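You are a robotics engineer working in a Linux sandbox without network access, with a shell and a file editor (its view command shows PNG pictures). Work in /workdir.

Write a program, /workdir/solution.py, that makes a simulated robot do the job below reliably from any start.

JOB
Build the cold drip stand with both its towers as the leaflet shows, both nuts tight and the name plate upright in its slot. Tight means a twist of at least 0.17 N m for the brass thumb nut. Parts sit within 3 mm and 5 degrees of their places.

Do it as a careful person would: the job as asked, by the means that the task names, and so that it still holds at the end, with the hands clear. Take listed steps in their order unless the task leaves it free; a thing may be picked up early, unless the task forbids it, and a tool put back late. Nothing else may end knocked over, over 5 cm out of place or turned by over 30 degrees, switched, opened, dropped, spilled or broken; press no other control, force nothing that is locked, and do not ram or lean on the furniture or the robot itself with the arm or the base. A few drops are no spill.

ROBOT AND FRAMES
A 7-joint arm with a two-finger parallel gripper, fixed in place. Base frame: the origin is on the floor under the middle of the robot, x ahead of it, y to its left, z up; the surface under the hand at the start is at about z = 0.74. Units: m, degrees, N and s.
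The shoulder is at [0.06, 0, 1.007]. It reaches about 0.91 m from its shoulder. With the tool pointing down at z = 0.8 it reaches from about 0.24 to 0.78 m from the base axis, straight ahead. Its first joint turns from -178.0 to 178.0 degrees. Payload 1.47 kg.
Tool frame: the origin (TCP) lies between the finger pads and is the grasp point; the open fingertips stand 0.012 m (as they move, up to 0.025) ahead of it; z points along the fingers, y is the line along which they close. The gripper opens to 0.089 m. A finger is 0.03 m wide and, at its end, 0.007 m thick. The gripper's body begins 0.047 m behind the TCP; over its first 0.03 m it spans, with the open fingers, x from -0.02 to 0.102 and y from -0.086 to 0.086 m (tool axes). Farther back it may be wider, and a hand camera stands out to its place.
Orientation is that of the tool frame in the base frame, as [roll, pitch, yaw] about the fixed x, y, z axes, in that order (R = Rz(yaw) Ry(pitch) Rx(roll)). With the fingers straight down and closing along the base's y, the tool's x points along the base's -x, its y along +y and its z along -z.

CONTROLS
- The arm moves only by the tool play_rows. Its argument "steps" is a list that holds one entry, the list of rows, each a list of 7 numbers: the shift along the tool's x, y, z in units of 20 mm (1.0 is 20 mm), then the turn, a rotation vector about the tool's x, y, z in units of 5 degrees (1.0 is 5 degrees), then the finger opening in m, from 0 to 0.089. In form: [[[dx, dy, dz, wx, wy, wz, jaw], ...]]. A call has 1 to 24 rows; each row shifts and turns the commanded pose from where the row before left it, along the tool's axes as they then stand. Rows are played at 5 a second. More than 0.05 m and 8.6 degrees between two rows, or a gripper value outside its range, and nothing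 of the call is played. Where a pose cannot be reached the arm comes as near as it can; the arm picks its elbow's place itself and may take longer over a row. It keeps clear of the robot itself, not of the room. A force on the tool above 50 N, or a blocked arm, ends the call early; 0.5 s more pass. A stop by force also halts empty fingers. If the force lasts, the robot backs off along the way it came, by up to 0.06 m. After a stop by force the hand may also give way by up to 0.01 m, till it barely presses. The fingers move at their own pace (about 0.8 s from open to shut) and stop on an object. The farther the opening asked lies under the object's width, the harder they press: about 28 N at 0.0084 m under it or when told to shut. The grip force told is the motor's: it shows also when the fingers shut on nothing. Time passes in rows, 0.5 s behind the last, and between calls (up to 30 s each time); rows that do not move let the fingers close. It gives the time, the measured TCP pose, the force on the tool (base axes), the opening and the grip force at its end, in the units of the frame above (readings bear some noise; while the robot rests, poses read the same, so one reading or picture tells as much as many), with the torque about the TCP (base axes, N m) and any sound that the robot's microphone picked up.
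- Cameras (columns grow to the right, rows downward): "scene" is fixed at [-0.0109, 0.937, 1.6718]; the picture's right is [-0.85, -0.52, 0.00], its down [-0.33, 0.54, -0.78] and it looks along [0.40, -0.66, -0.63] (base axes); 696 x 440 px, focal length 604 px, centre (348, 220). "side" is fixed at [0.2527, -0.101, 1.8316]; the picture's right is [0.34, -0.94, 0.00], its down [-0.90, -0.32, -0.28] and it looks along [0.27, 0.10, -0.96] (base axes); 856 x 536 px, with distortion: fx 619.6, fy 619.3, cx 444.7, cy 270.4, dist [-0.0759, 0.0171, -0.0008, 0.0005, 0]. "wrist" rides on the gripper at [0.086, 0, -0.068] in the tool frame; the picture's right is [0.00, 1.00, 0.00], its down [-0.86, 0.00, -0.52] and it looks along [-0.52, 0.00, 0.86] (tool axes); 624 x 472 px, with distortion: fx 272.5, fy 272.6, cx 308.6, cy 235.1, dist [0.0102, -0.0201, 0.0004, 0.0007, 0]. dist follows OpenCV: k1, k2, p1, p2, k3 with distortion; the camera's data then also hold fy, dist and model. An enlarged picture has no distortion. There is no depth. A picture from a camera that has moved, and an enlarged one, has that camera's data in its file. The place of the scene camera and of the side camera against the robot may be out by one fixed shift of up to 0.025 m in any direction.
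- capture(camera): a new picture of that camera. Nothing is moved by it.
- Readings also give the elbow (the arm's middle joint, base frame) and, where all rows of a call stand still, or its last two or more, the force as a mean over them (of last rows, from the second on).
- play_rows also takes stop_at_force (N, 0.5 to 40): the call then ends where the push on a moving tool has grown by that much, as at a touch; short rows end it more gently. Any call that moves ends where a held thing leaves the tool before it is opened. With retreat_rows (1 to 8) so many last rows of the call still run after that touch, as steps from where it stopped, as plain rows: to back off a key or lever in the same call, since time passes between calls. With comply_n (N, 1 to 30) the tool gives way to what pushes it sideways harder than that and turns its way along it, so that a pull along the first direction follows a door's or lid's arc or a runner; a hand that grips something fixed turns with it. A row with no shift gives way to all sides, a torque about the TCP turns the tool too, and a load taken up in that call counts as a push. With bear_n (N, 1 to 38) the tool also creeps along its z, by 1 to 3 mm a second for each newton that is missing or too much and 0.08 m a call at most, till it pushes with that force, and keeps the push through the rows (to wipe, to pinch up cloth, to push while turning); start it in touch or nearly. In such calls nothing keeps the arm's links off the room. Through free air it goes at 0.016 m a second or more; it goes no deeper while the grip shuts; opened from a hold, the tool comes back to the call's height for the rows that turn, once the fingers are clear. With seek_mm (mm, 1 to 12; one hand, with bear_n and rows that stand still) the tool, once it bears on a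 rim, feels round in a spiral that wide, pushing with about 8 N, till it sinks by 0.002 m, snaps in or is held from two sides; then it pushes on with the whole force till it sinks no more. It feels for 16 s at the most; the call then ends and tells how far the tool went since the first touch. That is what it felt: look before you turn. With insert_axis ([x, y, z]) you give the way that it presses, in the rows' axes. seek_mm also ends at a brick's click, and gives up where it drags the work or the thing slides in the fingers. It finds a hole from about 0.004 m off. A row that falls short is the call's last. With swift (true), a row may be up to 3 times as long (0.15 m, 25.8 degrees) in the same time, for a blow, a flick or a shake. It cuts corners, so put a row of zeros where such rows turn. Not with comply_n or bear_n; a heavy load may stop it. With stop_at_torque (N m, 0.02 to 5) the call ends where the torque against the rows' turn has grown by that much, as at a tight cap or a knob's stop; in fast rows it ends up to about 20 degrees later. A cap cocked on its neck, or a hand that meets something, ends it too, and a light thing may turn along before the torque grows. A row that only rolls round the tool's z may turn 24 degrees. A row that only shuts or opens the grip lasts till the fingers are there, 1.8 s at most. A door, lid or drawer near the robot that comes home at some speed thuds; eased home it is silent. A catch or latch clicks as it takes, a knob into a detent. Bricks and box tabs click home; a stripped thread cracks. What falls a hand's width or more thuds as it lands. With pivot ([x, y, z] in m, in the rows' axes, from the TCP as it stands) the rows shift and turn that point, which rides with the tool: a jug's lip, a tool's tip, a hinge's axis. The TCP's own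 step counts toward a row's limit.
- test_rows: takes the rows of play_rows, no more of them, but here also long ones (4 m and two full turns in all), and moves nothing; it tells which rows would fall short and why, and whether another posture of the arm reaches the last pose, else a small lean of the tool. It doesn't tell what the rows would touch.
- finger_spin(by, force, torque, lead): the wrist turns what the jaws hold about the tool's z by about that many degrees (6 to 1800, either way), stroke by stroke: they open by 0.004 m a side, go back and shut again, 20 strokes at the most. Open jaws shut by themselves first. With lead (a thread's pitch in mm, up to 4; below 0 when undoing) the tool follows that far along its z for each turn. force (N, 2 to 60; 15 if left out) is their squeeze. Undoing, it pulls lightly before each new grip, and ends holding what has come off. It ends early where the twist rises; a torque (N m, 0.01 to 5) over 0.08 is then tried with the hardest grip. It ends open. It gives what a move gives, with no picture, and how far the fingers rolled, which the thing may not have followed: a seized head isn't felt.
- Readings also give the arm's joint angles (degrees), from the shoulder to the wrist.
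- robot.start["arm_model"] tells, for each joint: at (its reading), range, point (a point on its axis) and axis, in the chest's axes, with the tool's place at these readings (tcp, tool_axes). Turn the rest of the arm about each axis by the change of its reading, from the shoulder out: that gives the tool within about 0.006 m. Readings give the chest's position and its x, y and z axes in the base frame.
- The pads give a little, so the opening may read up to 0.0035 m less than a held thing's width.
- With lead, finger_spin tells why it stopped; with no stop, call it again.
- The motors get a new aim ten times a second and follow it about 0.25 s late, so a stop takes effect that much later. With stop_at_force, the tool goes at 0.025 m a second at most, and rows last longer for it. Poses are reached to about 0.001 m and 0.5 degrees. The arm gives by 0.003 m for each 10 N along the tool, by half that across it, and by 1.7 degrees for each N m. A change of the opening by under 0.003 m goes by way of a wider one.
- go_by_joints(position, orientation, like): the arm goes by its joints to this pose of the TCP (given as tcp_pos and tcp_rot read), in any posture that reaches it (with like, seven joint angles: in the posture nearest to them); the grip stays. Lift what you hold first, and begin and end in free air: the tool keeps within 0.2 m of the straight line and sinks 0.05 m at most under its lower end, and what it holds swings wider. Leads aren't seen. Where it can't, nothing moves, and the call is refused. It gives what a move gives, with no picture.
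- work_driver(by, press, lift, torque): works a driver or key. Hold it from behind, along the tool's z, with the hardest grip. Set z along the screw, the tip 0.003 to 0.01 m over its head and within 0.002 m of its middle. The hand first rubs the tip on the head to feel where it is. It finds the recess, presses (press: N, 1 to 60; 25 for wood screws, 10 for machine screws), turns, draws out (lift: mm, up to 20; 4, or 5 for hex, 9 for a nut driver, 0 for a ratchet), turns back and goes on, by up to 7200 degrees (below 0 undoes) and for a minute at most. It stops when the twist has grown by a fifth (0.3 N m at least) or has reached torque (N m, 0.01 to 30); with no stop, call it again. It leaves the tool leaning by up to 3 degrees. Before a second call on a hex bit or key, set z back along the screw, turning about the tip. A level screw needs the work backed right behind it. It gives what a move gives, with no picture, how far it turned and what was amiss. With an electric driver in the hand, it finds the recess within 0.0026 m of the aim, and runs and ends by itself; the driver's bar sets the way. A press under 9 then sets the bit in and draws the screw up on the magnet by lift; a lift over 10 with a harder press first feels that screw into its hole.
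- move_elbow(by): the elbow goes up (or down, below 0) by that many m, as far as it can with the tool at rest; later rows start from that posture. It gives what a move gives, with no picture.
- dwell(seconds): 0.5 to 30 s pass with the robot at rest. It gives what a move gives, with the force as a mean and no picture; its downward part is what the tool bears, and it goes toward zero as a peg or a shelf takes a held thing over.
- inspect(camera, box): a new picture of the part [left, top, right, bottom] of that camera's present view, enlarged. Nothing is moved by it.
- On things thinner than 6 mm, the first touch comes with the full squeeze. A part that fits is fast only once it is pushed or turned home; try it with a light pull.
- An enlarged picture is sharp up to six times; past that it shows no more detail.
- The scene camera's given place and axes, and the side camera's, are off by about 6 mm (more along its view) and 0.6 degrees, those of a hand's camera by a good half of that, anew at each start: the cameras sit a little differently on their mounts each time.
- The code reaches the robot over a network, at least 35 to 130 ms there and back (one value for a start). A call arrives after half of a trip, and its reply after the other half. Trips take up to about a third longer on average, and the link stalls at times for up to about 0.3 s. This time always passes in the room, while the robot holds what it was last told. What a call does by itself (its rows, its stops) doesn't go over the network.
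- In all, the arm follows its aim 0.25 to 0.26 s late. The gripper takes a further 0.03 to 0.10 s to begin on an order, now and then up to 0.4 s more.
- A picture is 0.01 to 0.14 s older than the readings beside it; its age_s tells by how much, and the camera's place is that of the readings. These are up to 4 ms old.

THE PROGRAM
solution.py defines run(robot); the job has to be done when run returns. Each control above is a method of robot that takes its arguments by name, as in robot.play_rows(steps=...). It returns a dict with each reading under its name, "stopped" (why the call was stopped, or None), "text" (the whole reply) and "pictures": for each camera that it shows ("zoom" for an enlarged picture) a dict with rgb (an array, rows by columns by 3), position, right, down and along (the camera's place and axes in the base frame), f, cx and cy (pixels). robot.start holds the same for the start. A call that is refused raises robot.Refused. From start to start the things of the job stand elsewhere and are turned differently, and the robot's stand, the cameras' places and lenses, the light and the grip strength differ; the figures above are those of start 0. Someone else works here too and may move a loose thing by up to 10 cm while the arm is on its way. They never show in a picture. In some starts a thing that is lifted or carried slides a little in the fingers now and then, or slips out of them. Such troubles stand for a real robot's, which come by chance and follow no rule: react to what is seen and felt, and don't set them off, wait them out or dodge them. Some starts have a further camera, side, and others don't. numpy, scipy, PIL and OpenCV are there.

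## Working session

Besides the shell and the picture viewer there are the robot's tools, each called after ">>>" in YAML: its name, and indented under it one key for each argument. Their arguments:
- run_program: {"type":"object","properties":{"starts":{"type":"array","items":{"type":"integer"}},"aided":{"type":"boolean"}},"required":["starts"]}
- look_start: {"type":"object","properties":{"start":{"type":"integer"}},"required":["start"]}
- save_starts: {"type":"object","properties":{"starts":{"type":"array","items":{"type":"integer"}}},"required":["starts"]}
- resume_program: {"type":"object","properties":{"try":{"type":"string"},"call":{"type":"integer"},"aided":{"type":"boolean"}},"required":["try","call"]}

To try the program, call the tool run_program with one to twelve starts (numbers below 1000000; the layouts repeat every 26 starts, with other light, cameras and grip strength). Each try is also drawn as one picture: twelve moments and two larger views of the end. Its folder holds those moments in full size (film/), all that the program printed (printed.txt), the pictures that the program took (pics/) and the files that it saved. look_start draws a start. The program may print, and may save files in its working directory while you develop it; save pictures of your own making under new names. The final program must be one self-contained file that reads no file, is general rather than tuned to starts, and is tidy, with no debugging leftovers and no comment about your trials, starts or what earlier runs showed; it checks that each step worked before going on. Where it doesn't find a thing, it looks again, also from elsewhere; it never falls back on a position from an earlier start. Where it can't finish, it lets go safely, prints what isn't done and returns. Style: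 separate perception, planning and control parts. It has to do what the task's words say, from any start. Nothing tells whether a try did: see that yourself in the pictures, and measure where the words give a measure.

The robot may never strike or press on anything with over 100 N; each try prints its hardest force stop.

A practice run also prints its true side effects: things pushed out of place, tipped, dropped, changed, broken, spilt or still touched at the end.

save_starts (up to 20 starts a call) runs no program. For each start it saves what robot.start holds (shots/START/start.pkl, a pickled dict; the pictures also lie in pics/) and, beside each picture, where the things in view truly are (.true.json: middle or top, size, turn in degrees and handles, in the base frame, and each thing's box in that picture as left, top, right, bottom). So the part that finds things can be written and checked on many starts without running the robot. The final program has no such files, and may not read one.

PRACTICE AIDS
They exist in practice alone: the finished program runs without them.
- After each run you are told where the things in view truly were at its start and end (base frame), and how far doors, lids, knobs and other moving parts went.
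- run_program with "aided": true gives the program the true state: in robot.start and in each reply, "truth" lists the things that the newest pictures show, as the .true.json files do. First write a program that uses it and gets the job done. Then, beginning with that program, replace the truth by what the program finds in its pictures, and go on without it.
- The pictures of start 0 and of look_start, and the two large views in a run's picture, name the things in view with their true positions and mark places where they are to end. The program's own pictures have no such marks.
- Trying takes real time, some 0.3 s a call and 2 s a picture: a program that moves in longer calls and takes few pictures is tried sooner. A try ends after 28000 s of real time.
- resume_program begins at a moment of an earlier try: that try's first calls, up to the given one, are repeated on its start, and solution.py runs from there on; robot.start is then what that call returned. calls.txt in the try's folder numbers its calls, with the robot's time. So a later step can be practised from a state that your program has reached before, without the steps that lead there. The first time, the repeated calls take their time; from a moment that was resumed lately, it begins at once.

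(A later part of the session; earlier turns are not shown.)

>>> run_program:
  starts: [1,3,4,5,6,7]

```text
start 1: the program ran to its end; ended at 806 s after 436 calls; force stops 0; side effects: none; picture: runs/015_start1/film.png
truly, at the start (base frame, m): amber carafe middle [0.471, 0.584, 0.777], turned -70.0 degrees; wooden column middle [0.37, 0.368, 0.788], turned -58.0 degrees; clear brew glass middle [0.481, 0.264, 0.774], turned -56.0 degrees; steel filter basket middle [0.287, 0.362, 0.762], turned 163.0 degrees; white spreader disc middle [0.558, 0.422, 0.748], turned 23.0 degrees; black drip valve middle [0.455, 0.36, 0.754], turned -171.0 degrees; blue water tank middle [0.695, 0.494, 0.769], turned -5.0 degrees; wooden tank lid middle [0.636, 0.247, 0.752], turned 86.0 degrees; amber carafe middle [0.718, -0.217, 0.777], turned 133.0 degrees; wooden column middle [0.395, -0.042, 0.788], turned -50.0 degrees; clear brew glass middle [0.64, -0.326, 0.774], turned -97.0 degrees; steel filter basket middle [0.587, -0.147, 0.762], turned 33.0 degrees; white spreader disc middle [0.307, -0.264, 0.748], turned -59.0 degrees; black drip valve middle [0.289, -0.097, 0.754], turned 160.0 degrees; blue water tank middle [0.472, -0.42, 0.769], turned -92.0 degrees; wooden tank lid middle [0.563, -0.254, 0.752], turned 176.0 degrees
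truly, at the end (base frame, m): amber carafe middle [0.419, 0.641, 0.768], turned -140.0 degrees; wooden column middle [0.517, 0.178, 0.812], turned -22.0 degrees; clear brew glass middle [0.517, 0.115, 0.886], turned -87.0 degrees; steel filter basket middle [0.518, 0.028, 0.906], turned -159.0 degrees; white spreader disc middle [0.518, 0.114, 0.92], turned -42.0 degrees; black drip valve middle [0.518, 0.115, 0.935], turned 147.0 degrees; blue water tank middle [0.517, 0.029, 0.971], turned 47.0 degrees; wooden tank lid middle [0.517, 0.115, 1.005], turned 62.0 degrees; amber carafe middle [0.517, 0.112, 0.801], turned 141.0 degrees; wooden column middle [0.517, -0.038, 0.812], turned -22.0 degrees; clear brew glass middle [0.517, 0.028, 0.886], turned -57.0 degrees; steel filter basket middle [0.518, 0.115, 0.906], turned 48.0 degrees; white spreader disc middle [0.518, 0.028, 0.916], turned -5.0 degrees; black drip valve middle [0.518, 0.028, 0.935], turned -167.0 degrees; blue water tank middle [0.517, 0.116, 0.971], turned -46.0 degrees; wooden tank lid middle [0.517, 0.028, 1.005], turned -147.0 degrees
J7 -91  
   rise        t788 n3 [ 561.9 -254.1  802.9] err [ 0.4 -0.7 -1.2] F [-0.2, 0.8, -0.2] w 15.6/28 J3 -22 J7 -90  
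   travel      t792 n16 [ 517.6   27.8 1060.8] err [ 0.3  0.4 -0.5] F [0.0, 0.6, -0.6] w 15.6/28 J3 -9 J7 -86  
   shot 88
    hold still 0.68 [-1.2  0.   0. ] slid 0.80 [-1.  -1.   2.5]
   trim        t795 n3 [ 516.5   28.2 1041.9] err [-0.5 -0.8 -0.4] F [0.0, 0.3, -0.3] w 15.6/28 J3 -9 J7 -86  
   trim        t796 n1 [ 516.9   29.5 1041.7] err [-0.1  0.5 -0.6] F [0.1, -0.3, 0.0] w 15.6/28 J3 -9 J7 -86  
   feel_toward t797 n3 [ 517.3   29.6 1032.1] err [0.4 0.3 3.5] F [-0.9, 0.9, 1.1] w 15.6/28 J3 -9 J7 -86 stopped in row 3: the force on the tool changed by as much as was aske 
    short -0.2 True [0.1 1.1]
   feel_toward t798 n1 [ 516.6   28.4 1032.2] err [-0.7 -0.2 -0.9] F [-1.4, 1.0, -0.2] w 15.6/28 J3 -9 J7 -86  
   feel_toward t799 n1 [ 517.    28.4 1032.2] err [ 0.2 -0.1  3.5] F [-0.6, 0.2, 0.9] w 15.6/28 J3 -9 J7 -86 stopped in row 1: the force on the tool changed by as much as was aske 
    short -0.1 True [-0.2 -0.1]
   set_jaw     t800 n1 [ 517.    28.4 1032.1] err [ 0.   0.  -0.1] F [0.4, 0.5, 0.8] w 27.6/0 J3 -9 J7 -86  
   rise        t802 n3 [ 517.2   28.7 1058.2] err [0.2 0.3 1.2] F [-0.2, 0.2, -0.3] w 27.6/0 J3 -9 J7 -86  
   shot 89
    seat tank lid [-0.1 -0.2] free [-0.7 -0.3  0.5] tilt 1.2 scores 0.78 0.81
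   travel      t806 n15 [ 387.7   39.1 1120.5] err [-0.1  0.8  0.5] F [0.8, 0.2, -0.7] w 27.6/0 J3 2 J7 -1  
The stand is built.

start 3: the program ran to its end; ended at 687 s after 381 calls; force stops 0; side effects: none; picture: runs/015_start3/film.png
truly, at the start (base frame, m): amber carafe middle [0.253, 0.382, 0.777], turned 116.0 degrees; wooden column middle [0.452, 0.516, 0.788], turned 149.0 degrees; clear brew glass middle [0.366, 0.555, 0.774], turned -108.0 degrees; steel filter basket middle [0.172, 0.436, 0.762], turned 31.0 degrees; white spreader disc middle [0.501, 0.457, 0.748], turned 45.0 degrees; black drip valve middle [0.062, 0.604, 0.754], turned 9.0 degrees; blue water tank middle [0.201, 0.545, 0.769], turned 47.0 degrees; wooden tank lid middle [0.353, 0.721, 0.752], turned 35.0 degrees; amber carafe middle [0.618, 0.17, 0.777], turned -31.0 degrees; wooden column middle [0.605, 0.353, 0.788], turned -33.0 degrees; clear brew glass middle [0.894, 0.234, 0.774], turned 161.0 degrees; steel filter basket middle [0.667, 0.07, 0.762], turned 32.0 degrees; white spreader disc middle [0.347, 0.266, 0.748], turned -4.0 degrees; black drip valve middle [0.465, 0.055, 0.754], turned 48.0 degrees; blue water tank middle [0.723, 0.148, 0.769], turned 46.0 degrees; wooden tank lid middle [0.611, -0.037, 0.752], turned -163.0 degrees
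truly, at the end (base frame, m): amber carafe middle [0.463, 0.339, 0.801], turned -91.0 degrees; wooden column middle [0.416, 0.385, 0.812], turned 131.0 degrees; clear brew glass middle [0.462, 0.339, 0.886], turned -145.0 degrees; steel filter basket middle [0.463, 0.34, 0.906], turned -11.0 degrees; white spreader disc middle [0.462, 0.34, 0.916], turned 44.0 degrees; black drip valve middle [0.524, 0.278, 0.935], turned -45.0 degrees; blue water tank middle [0.525, 0.278, 0.971], turned 16.0 degrees; wooden tank lid middle [0.524, 0.277, 1.005], turned -78.0 degrees; amber carafe middle [0.523, 0.279, 0.801], turned -173.0 degrees; wooden column middle [0.57, 0.233, 0.812], turned -22.0 degrees; clear brew glass middle [0.523, 0.279, 0.886], turned -168.0 degrees; steel filter basket middle [0.524, 0.279, 0.906], turned 60.0 degrees; white spreader disc middle [0.523, 0.28, 0.916], turned -11.0 degrees; black drip valve middle [0.463, 0.339, 0.935], turned 76.0 degrees; blue water tank middle [0.463, 0.339, 0.971], turned 69.0 degrees; wooden tank lid middle [0.463, 0.339, 1.005], turned -124.0 degrees
1, 1.4] w 31.8/0 J3 22 J7 10  
   set_jaw     t668 n1 [327.4 622.6 779.5] err [ 0.5 -0.2  0.4] F [0.4, 0.0, 0.4] w 15.4/28 J3 22 J7 10  
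   rise        t669 n3 [326.8 623.  804.3] err [-0.2  0.2  0.1] F [-0.6, 0.3, 0.2] w 15.4/27 J3 23 J7 10  
   travel      t675 n21 [ 523.4  279.4 1061.8] err [-0.1  0.5  0.3] F [0.9, -0.9, -0.8] w 15.4/28 J3 2 J7 76  
   shot 72
    hold still 0.83 [-0.6  0.   0. ] slid 0.84 [-0.5  0.   0. ]
   trim        t677 n3 [ 523.9  278.9 1042.1] err [-0.3  0.4 -0.4] F [0.1, 1.1, 0.8] w 15.4/28 J3 2 J7 76  
   feel_toward t679 n3 [ 524.7  279.1 1032.3] err [0.5 0.5 3.4] F [-0.2, -0.7, 0.5] w 15.4/28 J3 2 J7 76 stopped in row 3: the force on the tool changed by as much as was aske 
    short -0.2 True [0.9 0.6]
   feel_toward t680 n1 [ 523.7  277.9 1033.2] err [-0.2 -0.6 -0.1] F [0.3, 0.0, 0.1] w 15.4/28 J3 2 J7 76  
   feel_toward t681 n1 [ 523.7  278.1 1032.3] err [-0.1 -0.1  3.8] F [0.9, 0.2, -0.3] w 15.4/28 J3 2 J7 76 stopped in row 1: the force on the tool changed by as much as was aske 
    short -0.2 True [-0.1 -0.4]
   set_jaw     t682 n1 [ 523.7  278.1 1032.2] err [ 0.   0.  -0.1] F [0.1, -0.4, -0.3] w 27.7/0 J3 2 J7 76  
   rise        t683 n3 [ 523.   278.1 1057.5] err [-0.7  0.   0.5] F [0.5, 1.2, 0.3] w 27.7/0 J3 2 J7 76  
   shot 73
    seat tank lid [ 0.5 -0.1] free [ 0.9 -0.   0.5] tilt 0.5 scores 0.87 0.87
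   travel      t687 n13 [ 332.   186.6 1119.4] err [-0.1 -0.1 -0.6] F [0.4, -1.0, -0.3] w 27.7/0 J3 1 J7 -0  
The stand is built.

start 4: the program ran to its end; ended at 781 s after 519 calls; force stops 0; side effects: none; picture: runs/015_start4/film.png
truly, at the start (base frame, m): amber carafe middle [0.286, 0.654, 0.777], turned -145.0 degrees; wooden column middle [0.133, 0.673, 0.788], turned 31.0 degrees; clear brew glass middle [0.433, 0.514, 0.774], turned -6.0 degrees; steel filter basket middle [0.2, 0.472, 0.762], turned -140.0 degrees; white spreader disc middle [0.143, 0.563, 0.748], turned 161.0 degrees; black drip valve middle [-0.042, 0.553, 0.754], turned 38.0 degrees; blue water tank middle [0.064, 0.484, 0.769], turned 38.0 degrees; wooden tank lid middle [0.133, 0.384, 0.752], turned 66.0 degrees; amber carafe middle [0.576, 0.372, 0.777], turned 140.0 degrees; wooden column middle [0.424, 0.175, 0.788], turned 116.0 degrees; clear brew glass middle [0.669, 0.227, 0.774], turned 46.0 degrees; steel filter basket middle [0.438, 0.046, 0.762], turned 125.0 degrees; white spreader disc middle [0.694, 0.014, 0.748], turned -35.0 degrees; black drip valve middle [0.571, 0.122, 0.754], turned -158.0 degrees; blue water tank middle [0.729, 0.308, 0.769], turned 55.0 degrees; wooden tank lid middle [0.742, 0.161, 0.752], turned 151.0 degrees
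truly, at the end (base frame, m): amber carafe middle [0.451, 0.35, 0.801], turned 20.0 degrees; wooden column middle [0.498, 0.304, 0.812], turned 3.0 degrees; clear brew glass middle [0.39, 0.41, 0.886], turned 46.0 degrees; steel filter basket middle [0.391, 0.41, 0.906], turned -169.0 degrees; white spreader disc middle [0.39, 0.409, 0.916], turned 124.0 degrees; black drip valve middle [0.453, 0.349, 0.935], turned -7.0 degrees; blue water tank middle [0.392, 0.409, 0.971], turned -6.0 degrees; wooden tank lid middle [0.393, 0.409, 1.005], turned 32.0 degrees; amber carafe middle [0.39, 0.408, 0.801], turned -20.0 degrees; wooden column middle [0.343, 0.454, 0.812], turned 135.0 degrees; clear brew glass middle [0.452, 0.35, 0.886], turned 80.0 degrees; steel filter basket middle [0.453, 0.35, 0.906], turned 173.0 degrees; white spreader disc middle [0.452, 0.35, 0.916], turned 15.0 degrees; black drip valve middle [0.391, 0.41, 0.935], turned -126.0 degrees; blue water tank middle [0.454, 0.348, 0.971], turned -14.0 degrees; wooden tank lid middle [0.453, 0.347, 1.005], turned -168.0 degrees
-14 J7 95  
   feel_toward t763 n4 [742.3 161.2 779.2] err [ 0.3 -0.6  0.2] F [0.2, 0.5, -0.1] w 31.3/0 J3 -14 J7 95  
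   set_jaw     t764 n1 [742.4 161.3 779.5] err [ 0.3 -0.4  0.5] F [0.1, 0.6, 0.0] w 15.8/28 J3 -14 J7 95  
   rise        t765 n3 [742.2 161.5 805.1] err [ 0.1 -0.1  1. ] F [-0.4, 0.5, 0.6] w 15.8/29 J3 -14 J7 95  
   travel      t769 n17 [ 454.   350.  1060.8] err [ 1.   1.1 -0.7] F [-1.1, -0.7, -0.3] w 15.8/28 J3 -5 J7 86  
   shot 72
    hold still 0.80 [-1.  0.  0.] slid 0.80 [-1.  0.  0.]
   trim        t771 n3 [ 453.6  348.7 1042.6] err [-0.3  0.6  0.1] F [0.1, -0.2, -0.4] w 15.8/28 J3 -5 J7 86  
   trim        t772 n1 [ 454.3  348.8 1042. ] err [ 0.4  0.7 -0.5] F [-0.1, -0.3, -0.6] w 15.8/28 J3 -5 J7 86  
   trim        t773 n1 [ 453.3  348.2 1042.8] err [-0.6  0.1  0.3] F [0.4, 0.1, -0.1] w 15.8/28 J3 -5 J7 86  
   feel_toward t774 n3 [ 453.6  347.5 1032.4] err [ 0.1 -0.7  4. ] F [-0.7, 0.0, 1.4] w 15.8/27 J3 -5 J7 86 stopped in row 3: the force on the tool changed by as much as was aske 
    short -0.1 True [-0.1 -0.7]
   set_jaw     t775 n1 [ 453.2  347.1 1032.3] err [-0.4 -0.4 -0.1] F [0.5, -0.3, 0.4] w 27.7/0 J3 -5 J7 86  
   rise        t777 n3 [ 453.2  346.1 1057.1] err [-0.2 -1.2  0.1] F [-0.2, 0.4, 0.9] w 27.7/0 J3 -5 J7 86  
   shot 73
    seat tank lid [ 0.7 -0.5] free [ 1.1 -0.5  0.4] tilt 0.5 scores 0.83 0.83
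   travel      t781 n15 [ 289.   242.7 1117.5] err [ 3.4  1.9 -2.5] F [-0.8, -0.2, -0.2] w 27.7/0 J3 -5 J7 2  
The stand is built.

start 5: the program ran to its end; ended at 827 s after 459 calls; force stops 0; side effects: none; picture: runs/015_start5/film.png
truly, at the start (base frame, m): amber carafe middle [0.348, 0.423, 0.777], turned -127.0 degrees; wooden column middle [0.212, 0.595, 0.788], turned -125.0 degrees; clear brew glass middle [0.179, 0.503, 0.774], turned -174.0 degrees; steel filter basket middle [0.303, 0.553, 0.762], turned -86.0 degrees; white spreader disc middle [0.273, 0.39, 0.748], turned -153.0 degrees; black drip valve middle [0.338, 0.678, 0.754], turned -116.0 degrees; blue water tank middle [0.515, 0.553, 0.769], turned -32.0 degrees; wooden tank lid middle [0.403, 0.521, 0.752], turned 140.0 degrees; amber carafe middle [0.765, 0.312, 0.777], turned 101.0 degrees; wooden column middle [0.473, 0.215, 0.788], turned -66.0 degrees; clear brew glass middle [0.797, 0.079, 0.774], turned 137.0 degrees; steel filter basket middle [0.389, 0.274, 0.762], turned -83.0 degrees; white spreader disc middle [0.575, 0.12, 0.748], turned -78.0 degrees; black drip valve middle [0.471, 0.1, 0.754], turned 107.0 degrees; blue water tank middle [0.674, 0.191, 0.769], turned -150.0 degrees; wooden tank lid middle [0.781, -0.033, 0.752], turned -41.0 degrees
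truly, at the end (base frame, m): amber carafe middle [0.499, 0.374, 0.801], turned -138.0 degrees; wooden column middle [0.604, 0.268, 0.812], turned -157.0 degrees; clear brew glass middle [0.497, 0.375, 0.886], turned 133.0 degrees; steel filter basket middle [0.558, 0.314, 0.906], turned -101.0 degrees; white spreader disc middle [0.497, 0.375, 0.916], turned -179.0 degrees; black drip valve middle [0.559, 0.313, 0.935], turned 131.0 degrees; blue water tank middle [0.498, 0.374, 0.971], turned -108.0 degrees; wooden tank lid middle [0.499, 0.374, 1.005], turned 78.0 degrees; amber carafe middle [0.558, 0.315, 0.801], turned -153.0 degrees; wooden column middle [0.452, 0.421, 0.812], turned -69.0 degrees; clear brew glass middle [0.558, 0.314, 0.886], turned -91.0 degrees; steel filter basket middle [0.497, 0.375, 0.906], turned -88.0 degrees; white spreader disc middle [0.557, 0.313, 0.916], turned -56.0 degrees; black drip valve middle [0.498, 0.374, 0.935], turned 129.0 degrees; blue water tank middle [0.559, 0.313, 0.971], turned -153.0 degrees; wooden tank lid middle [0.559, 0.313, 1.005], turned -83.0 degrees
core 0.86 colour 0.9
   pick        t808 n1 [734.8 -21.3 796. ] err [-0.4  0.6  1. ] F [0.3, -0.9, 0.8] w 31.9/0 J3 -1 J7 -0  
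   feel_toward t809 n4 [735.1 -22.1 778.9] err [-0.1 -0.2 -0.1] F [-0.3, -0.6, 0.6] w 31.9/0 J3 -1 J7 -1  
   set_jaw     t810 n1 [735.  -22.1 778.7] err [-0.2 -0.1 -0.3] F [-0.5, 0.5, 0.2] w 15.8/22 J3 -1 J7 -1  
   rise        t812 n3 [735.2 -22.1 803.2] err [ 0.1 -0.1 -0.7] F [-0.1, -0.8, -1.3] w 15.8/22 J3 -1 J7 -1  
   travel      t816 n20 [ 559.1  313.5 1061. ] err [ 0.8 -0.6  0.3] F [0.2, 0.1, -0.1] w 15.8/22 J3 -3 J7 76  
   shot 87
    hold still 0.77 [-0.8  0.   0. ] slid 0.77 [-0.5 -0.5  0. ]
   trim        t819 n3 [ 559.4  313.8 1041.9] err [0.4 0.5 0.2] F [0.0, -0.1, -0.2] w 15.8/22 J3 -3 J7 76  
   trim        t820 n1 [ 559.3  313.7 1041.5] err [ 0.3  0.4 -0.2] F [0.2, -0.4, 0.0] w 15.8/22 J3 -3 J7 76  
   feel_toward t821 n3 [ 558.7  313.6 1031.5] err [-0.5  0.1  3.7] F [-0.1, 0.0, 0.6] w 15.8/22 J3 -3 J7 76 stopped in row 3: the force on the tool changed by as much as was aske 
    short -0.2 True [-0.2  0.2]
   set_jaw     t822 n1 [ 558.6  313.6 1031.5] err [-0.1  0.   0. ] F [0.2, 0.4, -0.1] w 28.3/0 J3 -3 J7 76  
   rise        t823 n3 [ 559.3  313.  1057.4] err [ 0.7 -0.6  0.4] F [0.1, -1.1, 0.4] w 28.3/0 J3 -3 J7 76  
   shot 88
    seat tank lid [0.1 0.1] free [0.2 0.2 0.1] tilt 0.5 scores 0.85 0.87
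   travel      t827 n14 [ 327.8  192.8 1119.5] err [ 0.7 -1.  -0.5] F [-0.2, -0.1, -0.1] w 27.7/0 J3 -1 J7 0  
The stand is built.

start 6: the program ran to its end; ended at 720 s after 377 calls; force stops 0; side effects: none; picture: runs/015_start6/film.png
truly, at the start (base frame, m): amber carafe middle [0.28, 0.561, 0.777], turned 135.0 degrees; wooden column middle [0.195, 0.332, 0.788], turned -177.0 degrees; clear brew glass middle [0.309, 0.676, 0.774], turned -94.0 degrees; steel filter basket middle [0.275, 0.448, 0.762], turned -135.0 degrees; white spreader disc middle [0.1, 0.389, 0.748], turned -13.0 degrees; black drip valve middle [0.158, 0.651, 0.754], turned -155.0 degrees; blue water tank middle [0.19, 0.49, 0.769], turned -10.0 degrees; wooden tank lid middle [0.437, 0.532, 0.752], turned 119.0 degrees; amber carafe middle [0.659, 0.165, 0.777], turned 49.0 degrees; wooden column middle [0.733, -0.027, 0.788], turned -133.0 degrees; clear brew glass middle [0.725, 0.086, 0.774], turned 133.0 degrees; steel filter basket middle [0.505, 0.081, 0.762], turned 136.0 degrees; white spreader disc middle [0.413, 0.061, 0.748], turned -53.0 degrees; black drip valve middle [0.694, 0.274, 0.754], turned 59.0 degrees; blue water tank middle [0.651, -0.015, 0.769], turned -127.0 degrees; wooden tank lid middle [0.594, 0.061, 0.752], turned -39.0 degrees
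truly, at the end (base frame, m): amber carafe middle [0.428, 0.374, 0.801], turned 111.0 degrees; wooden column middle [0.381, 0.421, 0.812], turned 157.0 degrees; clear brew glass middle [0.488, 0.313, 0.886], turned 151.0 degrees; steel filter basket middle [0.426, 0.375, 0.906], turned -125.0 degrees; white spreader disc middle [0.489, 0.314, 0.916], turned -56.0 degrees; black drip valve middle [0.487, 0.314, 0.935], turned 169.0 degrees; blue water tank middle [0.426, 0.375, 0.971], turned -51.0 degrees; wooden tank lid middle [0.426, 0.376, 1.005], turned 90.0 degrees; amber carafe middle [0.488, 0.314, 0.801], turned -102.0 degrees; wooden column middle [0.534, 0.268, 0.812], turned -68.0 degrees; clear brew glass middle [0.426, 0.375, 0.886], turned 150.0 degrees; steel filter basket middle [0.488, 0.314, 0.906], turned 171.0 degrees; white spreader disc middle [0.427, 0.375, 0.916], turned -31.0 degrees; black drip valve middle [0.426, 0.375, 0.935], turned 70.0 degrees; blue water tank middle [0.488, 0.314, 0.971], turned -80.0 degrees; wooden tank lid middle [0.487, 0.315, 1.005], turned 0.0 degrees
.4, 0.2, 0.6] w 31.6/0 J3 -4 J7 -92  
   shot 79
    locate tank lid [594.   60.1] shift 1.1 score 0.73 colour 0.7
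   pick        t700 n1 [593.8  60.  796.3] err [-0.2 -0.1  1.3] F [0.1, -0.1, 0.2] w 31.6/0 J3 -3 J7 -92  
   feel_toward t702 n4 [594.2  59.3 779.6] err [ 0.2 -0.8  0.6] F [0.6, -0.3, 0.3] w 31.6/0 J3 -5 J7 -93  
   set_jaw     t703 n1 [594.   59.1 779.2] err [-0.1 -0.8  0. ] F [0.3, 0.2, -0.2] w 15.9/20 J3 -5 J7 -93  
   rise        t704 n3 [593.5  58.3 804.4] err [-0.6 -1.4  0.2] F [0.7, -0.4, -0.3] w 15.9/21 J3 -5 J7 -93  
   travel      t709 n17 [ 489.2  312.7 1061.2] err [ 0.7 -0.4 -0. ] F [0.0, -0.7, -0.1] w 15.9/21 J3 11 J7 -97  
   shot 80
    hold still 0.83 [-0.6  0.   0. ] slid 0.82 [-0.5 -0.5  0. ]
   trim        t711 n3 [ 488.5  313.5 1042.4] err [-0.1  0.2  0.2] F [-0.4, -1.0, -0.1] w 15.9/21 J3 11 J7 -97  
   feel_toward t713 n3 [ 488.5  314.1 1032.1] err [-0.1  0.7  4.1] F [-0.2, -0.8, 1.6] w 15.9/22 J3 11 J7 -97 stopped in row 3: the force on the tool changed by as much as was aske 
    short -0.1 True [0.4 0.3]
   set_jaw     t714 n1 [ 488.6  314.1 1032. ] err [ 0.1  0.  -0.1] F [0.4, 0.5, 0.6] w 28.3/0 J3 11 J7 -97  
   rise        t716 n3 [ 488.7  313.9 1057. ] err [ 0.1 -0.2  0. ] F [0.1, -0.5, -1.0] w 28.3/0 J3 11 J7 -97  
   shot 81
    seat tank lid [-0.2  0.8] free [-1.   0.7  0.9] tilt 1.0 scores 0.79 0.82
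   travel      t720 n16 [ 308.   216.  1120.9] err [ 0.3 -2.1  0.9] F [-0.6, 0.3, -0.3] w 28.3/0 J3 14 J7 -8  
The stand is built.

start 7: the program ran to its end; ended at 669 s after 392 calls; force stops 0; side effects: none; picture: runs/015_start7/film.png
truly, at the start (base frame, m): amber carafe middle [0.452, 0.549, 0.777], turned 65.0 degrees; wooden column middle [0.184, 0.438, 0.788], turned 127.0 degrees; clear brew glass middle [0.054, 0.505, 0.774], turned 147.0 degrees; steel filter basket middle [0.191, 0.794, 0.762], turned 88.0 degrees; white spreader disc middle [0.258, 0.576, 0.748], turned -69.0 degrees; black drip valve middle [0.241, 0.38, 0.754], turned 36.0 degrees; blue water tank middle [0.157, 0.601, 0.769], turned -96.0 degrees; wooden tank lid middle [0.086, 0.72, 0.752], turned -135.0 degrees; amber carafe middle [0.633, 0.393, 0.777], turned -68.0 degrees; wooden column middle [0.766, 0.18, 0.788], turned 66.0 degrees; clear brew glass middle [0.681, 0.196, 0.774], turned 66.0 degrees; steel filter basket middle [0.552, 0.218, 0.762], turned 121.0 degrees; white spreader disc middle [0.578, 0.318, 0.748], turned 127.0 degrees; black drip valve middle [0.387, 0.128, 0.754], turned 76.0 degrees; blue water tank middle [0.791, 0.36, 0.769], turned -31.0 degrees; wooden tank lid middle [0.543, 0.012, 0.752], turned 79.0 degrees
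truly, at the end (base frame, m): amber carafe middle [0.357, 0.445, 0.801], turned -114.0 degrees; wooden column middle [0.311, 0.492, 0.812], turned 98.0 degrees; clear brew glass middle [0.357, 0.445, 0.886], turned 92.0 degrees; steel filter basket middle [0.418, 0.384, 0.906], turned 144.0 degrees; white spreader disc middle [0.356, 0.446, 0.916], turned -61.0 degrees; black drip valve middle [0.356, 0.446, 0.935], turned -23.0 degrees; blue water tank middle [0.356, 0.446, 0.971], turned -132.0 degrees; wooden tank lid middle [0.416, 0.385, 1.005], turned -88.0 degrees; amber carafe middle [0.417, 0.385, 0.801], turned 129.0 degrees; wooden column middle [0.462, 0.338, 0.812], turned 7.0 degrees; clear brew glass middle [0.418, 0.384, 0.886], turned 104.0 degrees; steel filter basket middle [0.357, 0.445, 0.906], turned 146.0 degrees; white spreader disc middle [0.418, 0.383, 0.916], turned 169.0 degrees; black drip valve middle [0.417, 0.385, 0.935], turned 110.0 degrees; blue water tank middle [0.417, 0.385, 0.971], turned 79.0 degrees; wooden tank lid middle [0.355, 0.446, 1.005], turned 123.0 degrees
   383.9 1060.8] err [ 0.4 -0.5 -0.2] F [-0.6, -0.9, 0.1] w 16.1/28 J3 15 J7 -86  
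   shot 73
    hold still 0.84 [-0.8  0.   0. ] slid 0.84 [-0.5 -0.5  0. ]
   trim        t657 n3 [ 417.7  385.2 1042.2] err [0.4 0.6 0.2] F [-0.6, -0.5, -0.4] w 16.1/28 J3 15 J7 -86  
   trim        t658 n1 [ 417.7  384.1 1041.2] err [ 0.4 -0.5 -0.8] F [0.1, 0.4, -0.6] w 16.1/28 J3 15 J7 -86  
   trim        t659 n1 [ 416.7  385.  1042.2] err [-0.6  0.4  0.2] F [-0.4, 0.9, -0.7] w 16.1/28 J3 15 J7 -86  
   trim        t659 n1 [ 416.6  384.1 1042.2] err [-0.7 -0.5  0.2] F [0.8, 0.1, 0.6] w 16.1/28 J3 15 J7 -86  
   feel_toward t661 n3 [ 417.8  384.6 1032.1] err [1.2 0.5 4.1] F [0.9, -0.7, -0.5] w 16.1/28 J3 15 J7 -86 stopped in row 3: the force on the tool changed by as much as was aske 
    short 0.1 True [ 0.7 -0.3]
   feel_toward t662 n1 [ 416.8  384.4 1032.8] err [-0.2 -0.6 -0.3] F [0.1, 0.1, -0.2] w 16.1/28 J3 15 J7 -86  
   feel_toward t662 n1 [ 417.1  384.8 1031.9] err [0.2 0.2 3.8] F [-0.3, -0.1, 4.4] w 16.1/28 J3 15 J7 -86  
    short -0.1 False [ 0.1 -0.1]
   set_jaw     t664 n1 [ 417.   384.8 1032. ] err [0.  0.1 2.3] F [-0.2, 1.1, 0.1] w 27.8/0 J3 15 J7 -86  
   rise        t665 n3 [ 416.4  384.3 1055.2] err [-0.6 -0.4 -1.8] F [0.8, -1.2, 0.0] w 27.8/0 J3 15 J7 -86  
   shot 74
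    seat tank lid [-0.2 -0.6] free [-0.8 -0.6  0.6] tilt 1.0 scores 0.80 0.82
   travel      t669 n15 [ 261.8  260.5 1117.9] err [-0.6 -0.1 -2.1] F [0.0, 0.7, 0.4] w 27.8/0 J3 17 J7 -9  
The stand is built.
```

```bash
cd /workdir && wc -l src/*.py && cat build.py && cat dev/hooks.py && ls runs | tail -30
```

```text
  313 src/a_data.py
  334 src/b_perception.py
  291 src/c_planning.py
  167 src/d_control.py
  279 src/e_job.py
 1384 total
"""build.py | build.py dev [state=FILE] [extra=FILE]"""
import sys,glob,re
text=''.join(open(f).read() for f in sorted(glob.glob('/workdir/src/[a-e]_*.py')))
opt=dict(a.split('=') for a in sys.argv[2:])
if len(sys.argv)>1 and sys.argv[1]=='dev':
    text+=open('/workdir/dev/hooks.py').read()
    if 'state' in opt:
        text+='DEV_STATE = %r\n'%open(opt['state'],'rb').read()
        text=text.replace('''self.scene = Scene(*find_table(robot.start["pictures"]["scene"]))''','self.scene = None')
    if 'extra' in opt: text+=open(opt['extra']).read()
else:
    text=''.join(l for l in text.splitlines(True) if not l.rstrip().endswith('# DEV'))
    text=text.replace('          self.explore()','        self.explore()')
compile(text,'solution.py','exec')
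open('/workdir/solution.py','w').write(text)

import pickle, time
np.set_printoptions(suppress=True, precision=2, linewidth=200)
DEV_SHOTS, DEV_CALLS, DEV_STATE = [], [0], None
def dev_shot(arm, picture):
    import sys
    DEV_CALLS[0] += 1
    DEV_SHOTS.append(dict({k: v for k, v in picture.items() if k != 'rgb'}, tool=arm.pose, width=arm.opening, t=arm.reply['t'], mount=arm.mount.error.copy(),
                          tag=sys._getframe(2).f_code.co_name, kind=arm.hand.kind and arm.hand.kind.name, hold=arm.hand.hold,
                          png=cv2.imencode('.png', picture['rgb'][..., ::-1])[1]))
    with open('shots.pk', 'ab') as f: pickle.dump(DEV_SHOTS.pop(), f)
    print('   shot', DEV_CALLS[0] - 1)
def dev_move(arm, batch, options):
    import sys
    r = arm.reply
    print('   %-11s t%.0f n%d' % (sys._getframe(2).f_code.co_name, r['t'], len(batch)), (arm.pose[:3, 3] * 1000).round(1), 'err', ((arm.pose[:3, 3] - batch[-1][:3, 3]) * 1000).round(1),
          'F', r['ft_force'], 'w %.1f/%.0f' % (r['gripper_width'] * 1000, r['grip_force']), 'J3 %.0f J7 %.0f' % (r['joint angles'][2], r['joint angles'][6]), (r['stopped'] or '')[:70], r.get('sound') or '')
def dev_save(job, kind):
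    s = job.scene; n = len(s.built)
    print('== step', n, kind.name, 't', job.arm.reply['t'], 'cpu %.0f' % time.process_time())
    pickle.dump(dict(table=s.table, size=s.table_size, stand=s.stand, leaflet=s.leaflet, loose=[(p.kind.name, p.pose) for p in s.loose], built=[(k.name, q) for k, q in s.built],
                     mount=job.arm.mount.error, aim=job.arm.aim.pose, jaw=job.arm.jaw, t=job.arm.reply['t'], tool=job.arm.pose, reply={k: v for k, v in job.arm.reply.items() if k not in ('pictures', 'truth')}), open('state_%d.pkl' % n, 'wb'))
def dev_restore(job):
    if DEV_STATE is None: return False
    d = pickle.loads(DEV_STATE); K = {k.name: k for k in LEAFLET_ORDER}
    job.scene = Scene(d['table'], d['size'], d['stand'], d['leaflet'], [Part(K[n], p) for n, p in d['loose']], [(K[n], q) for n, q in d['built']])
    job.arm.mount.error = d['mount']; job.arm.aim = Aim(d['aim']); job.arm.jaw = d['jaw']; job.arm.hand = Hand(d['jaw'])
    return True
003_start0
004_start17
005_start0
006_start0
007_start0
008_start0
008_start1
008_start2
008_start3
008_start4
008_start5
010_start0
011_start0
012_start0
013_start0
013_start1
013_start2
014_start13
014_start2
015_start1
015_start3
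015_start4
015_start5
015_start6
015_start7
```

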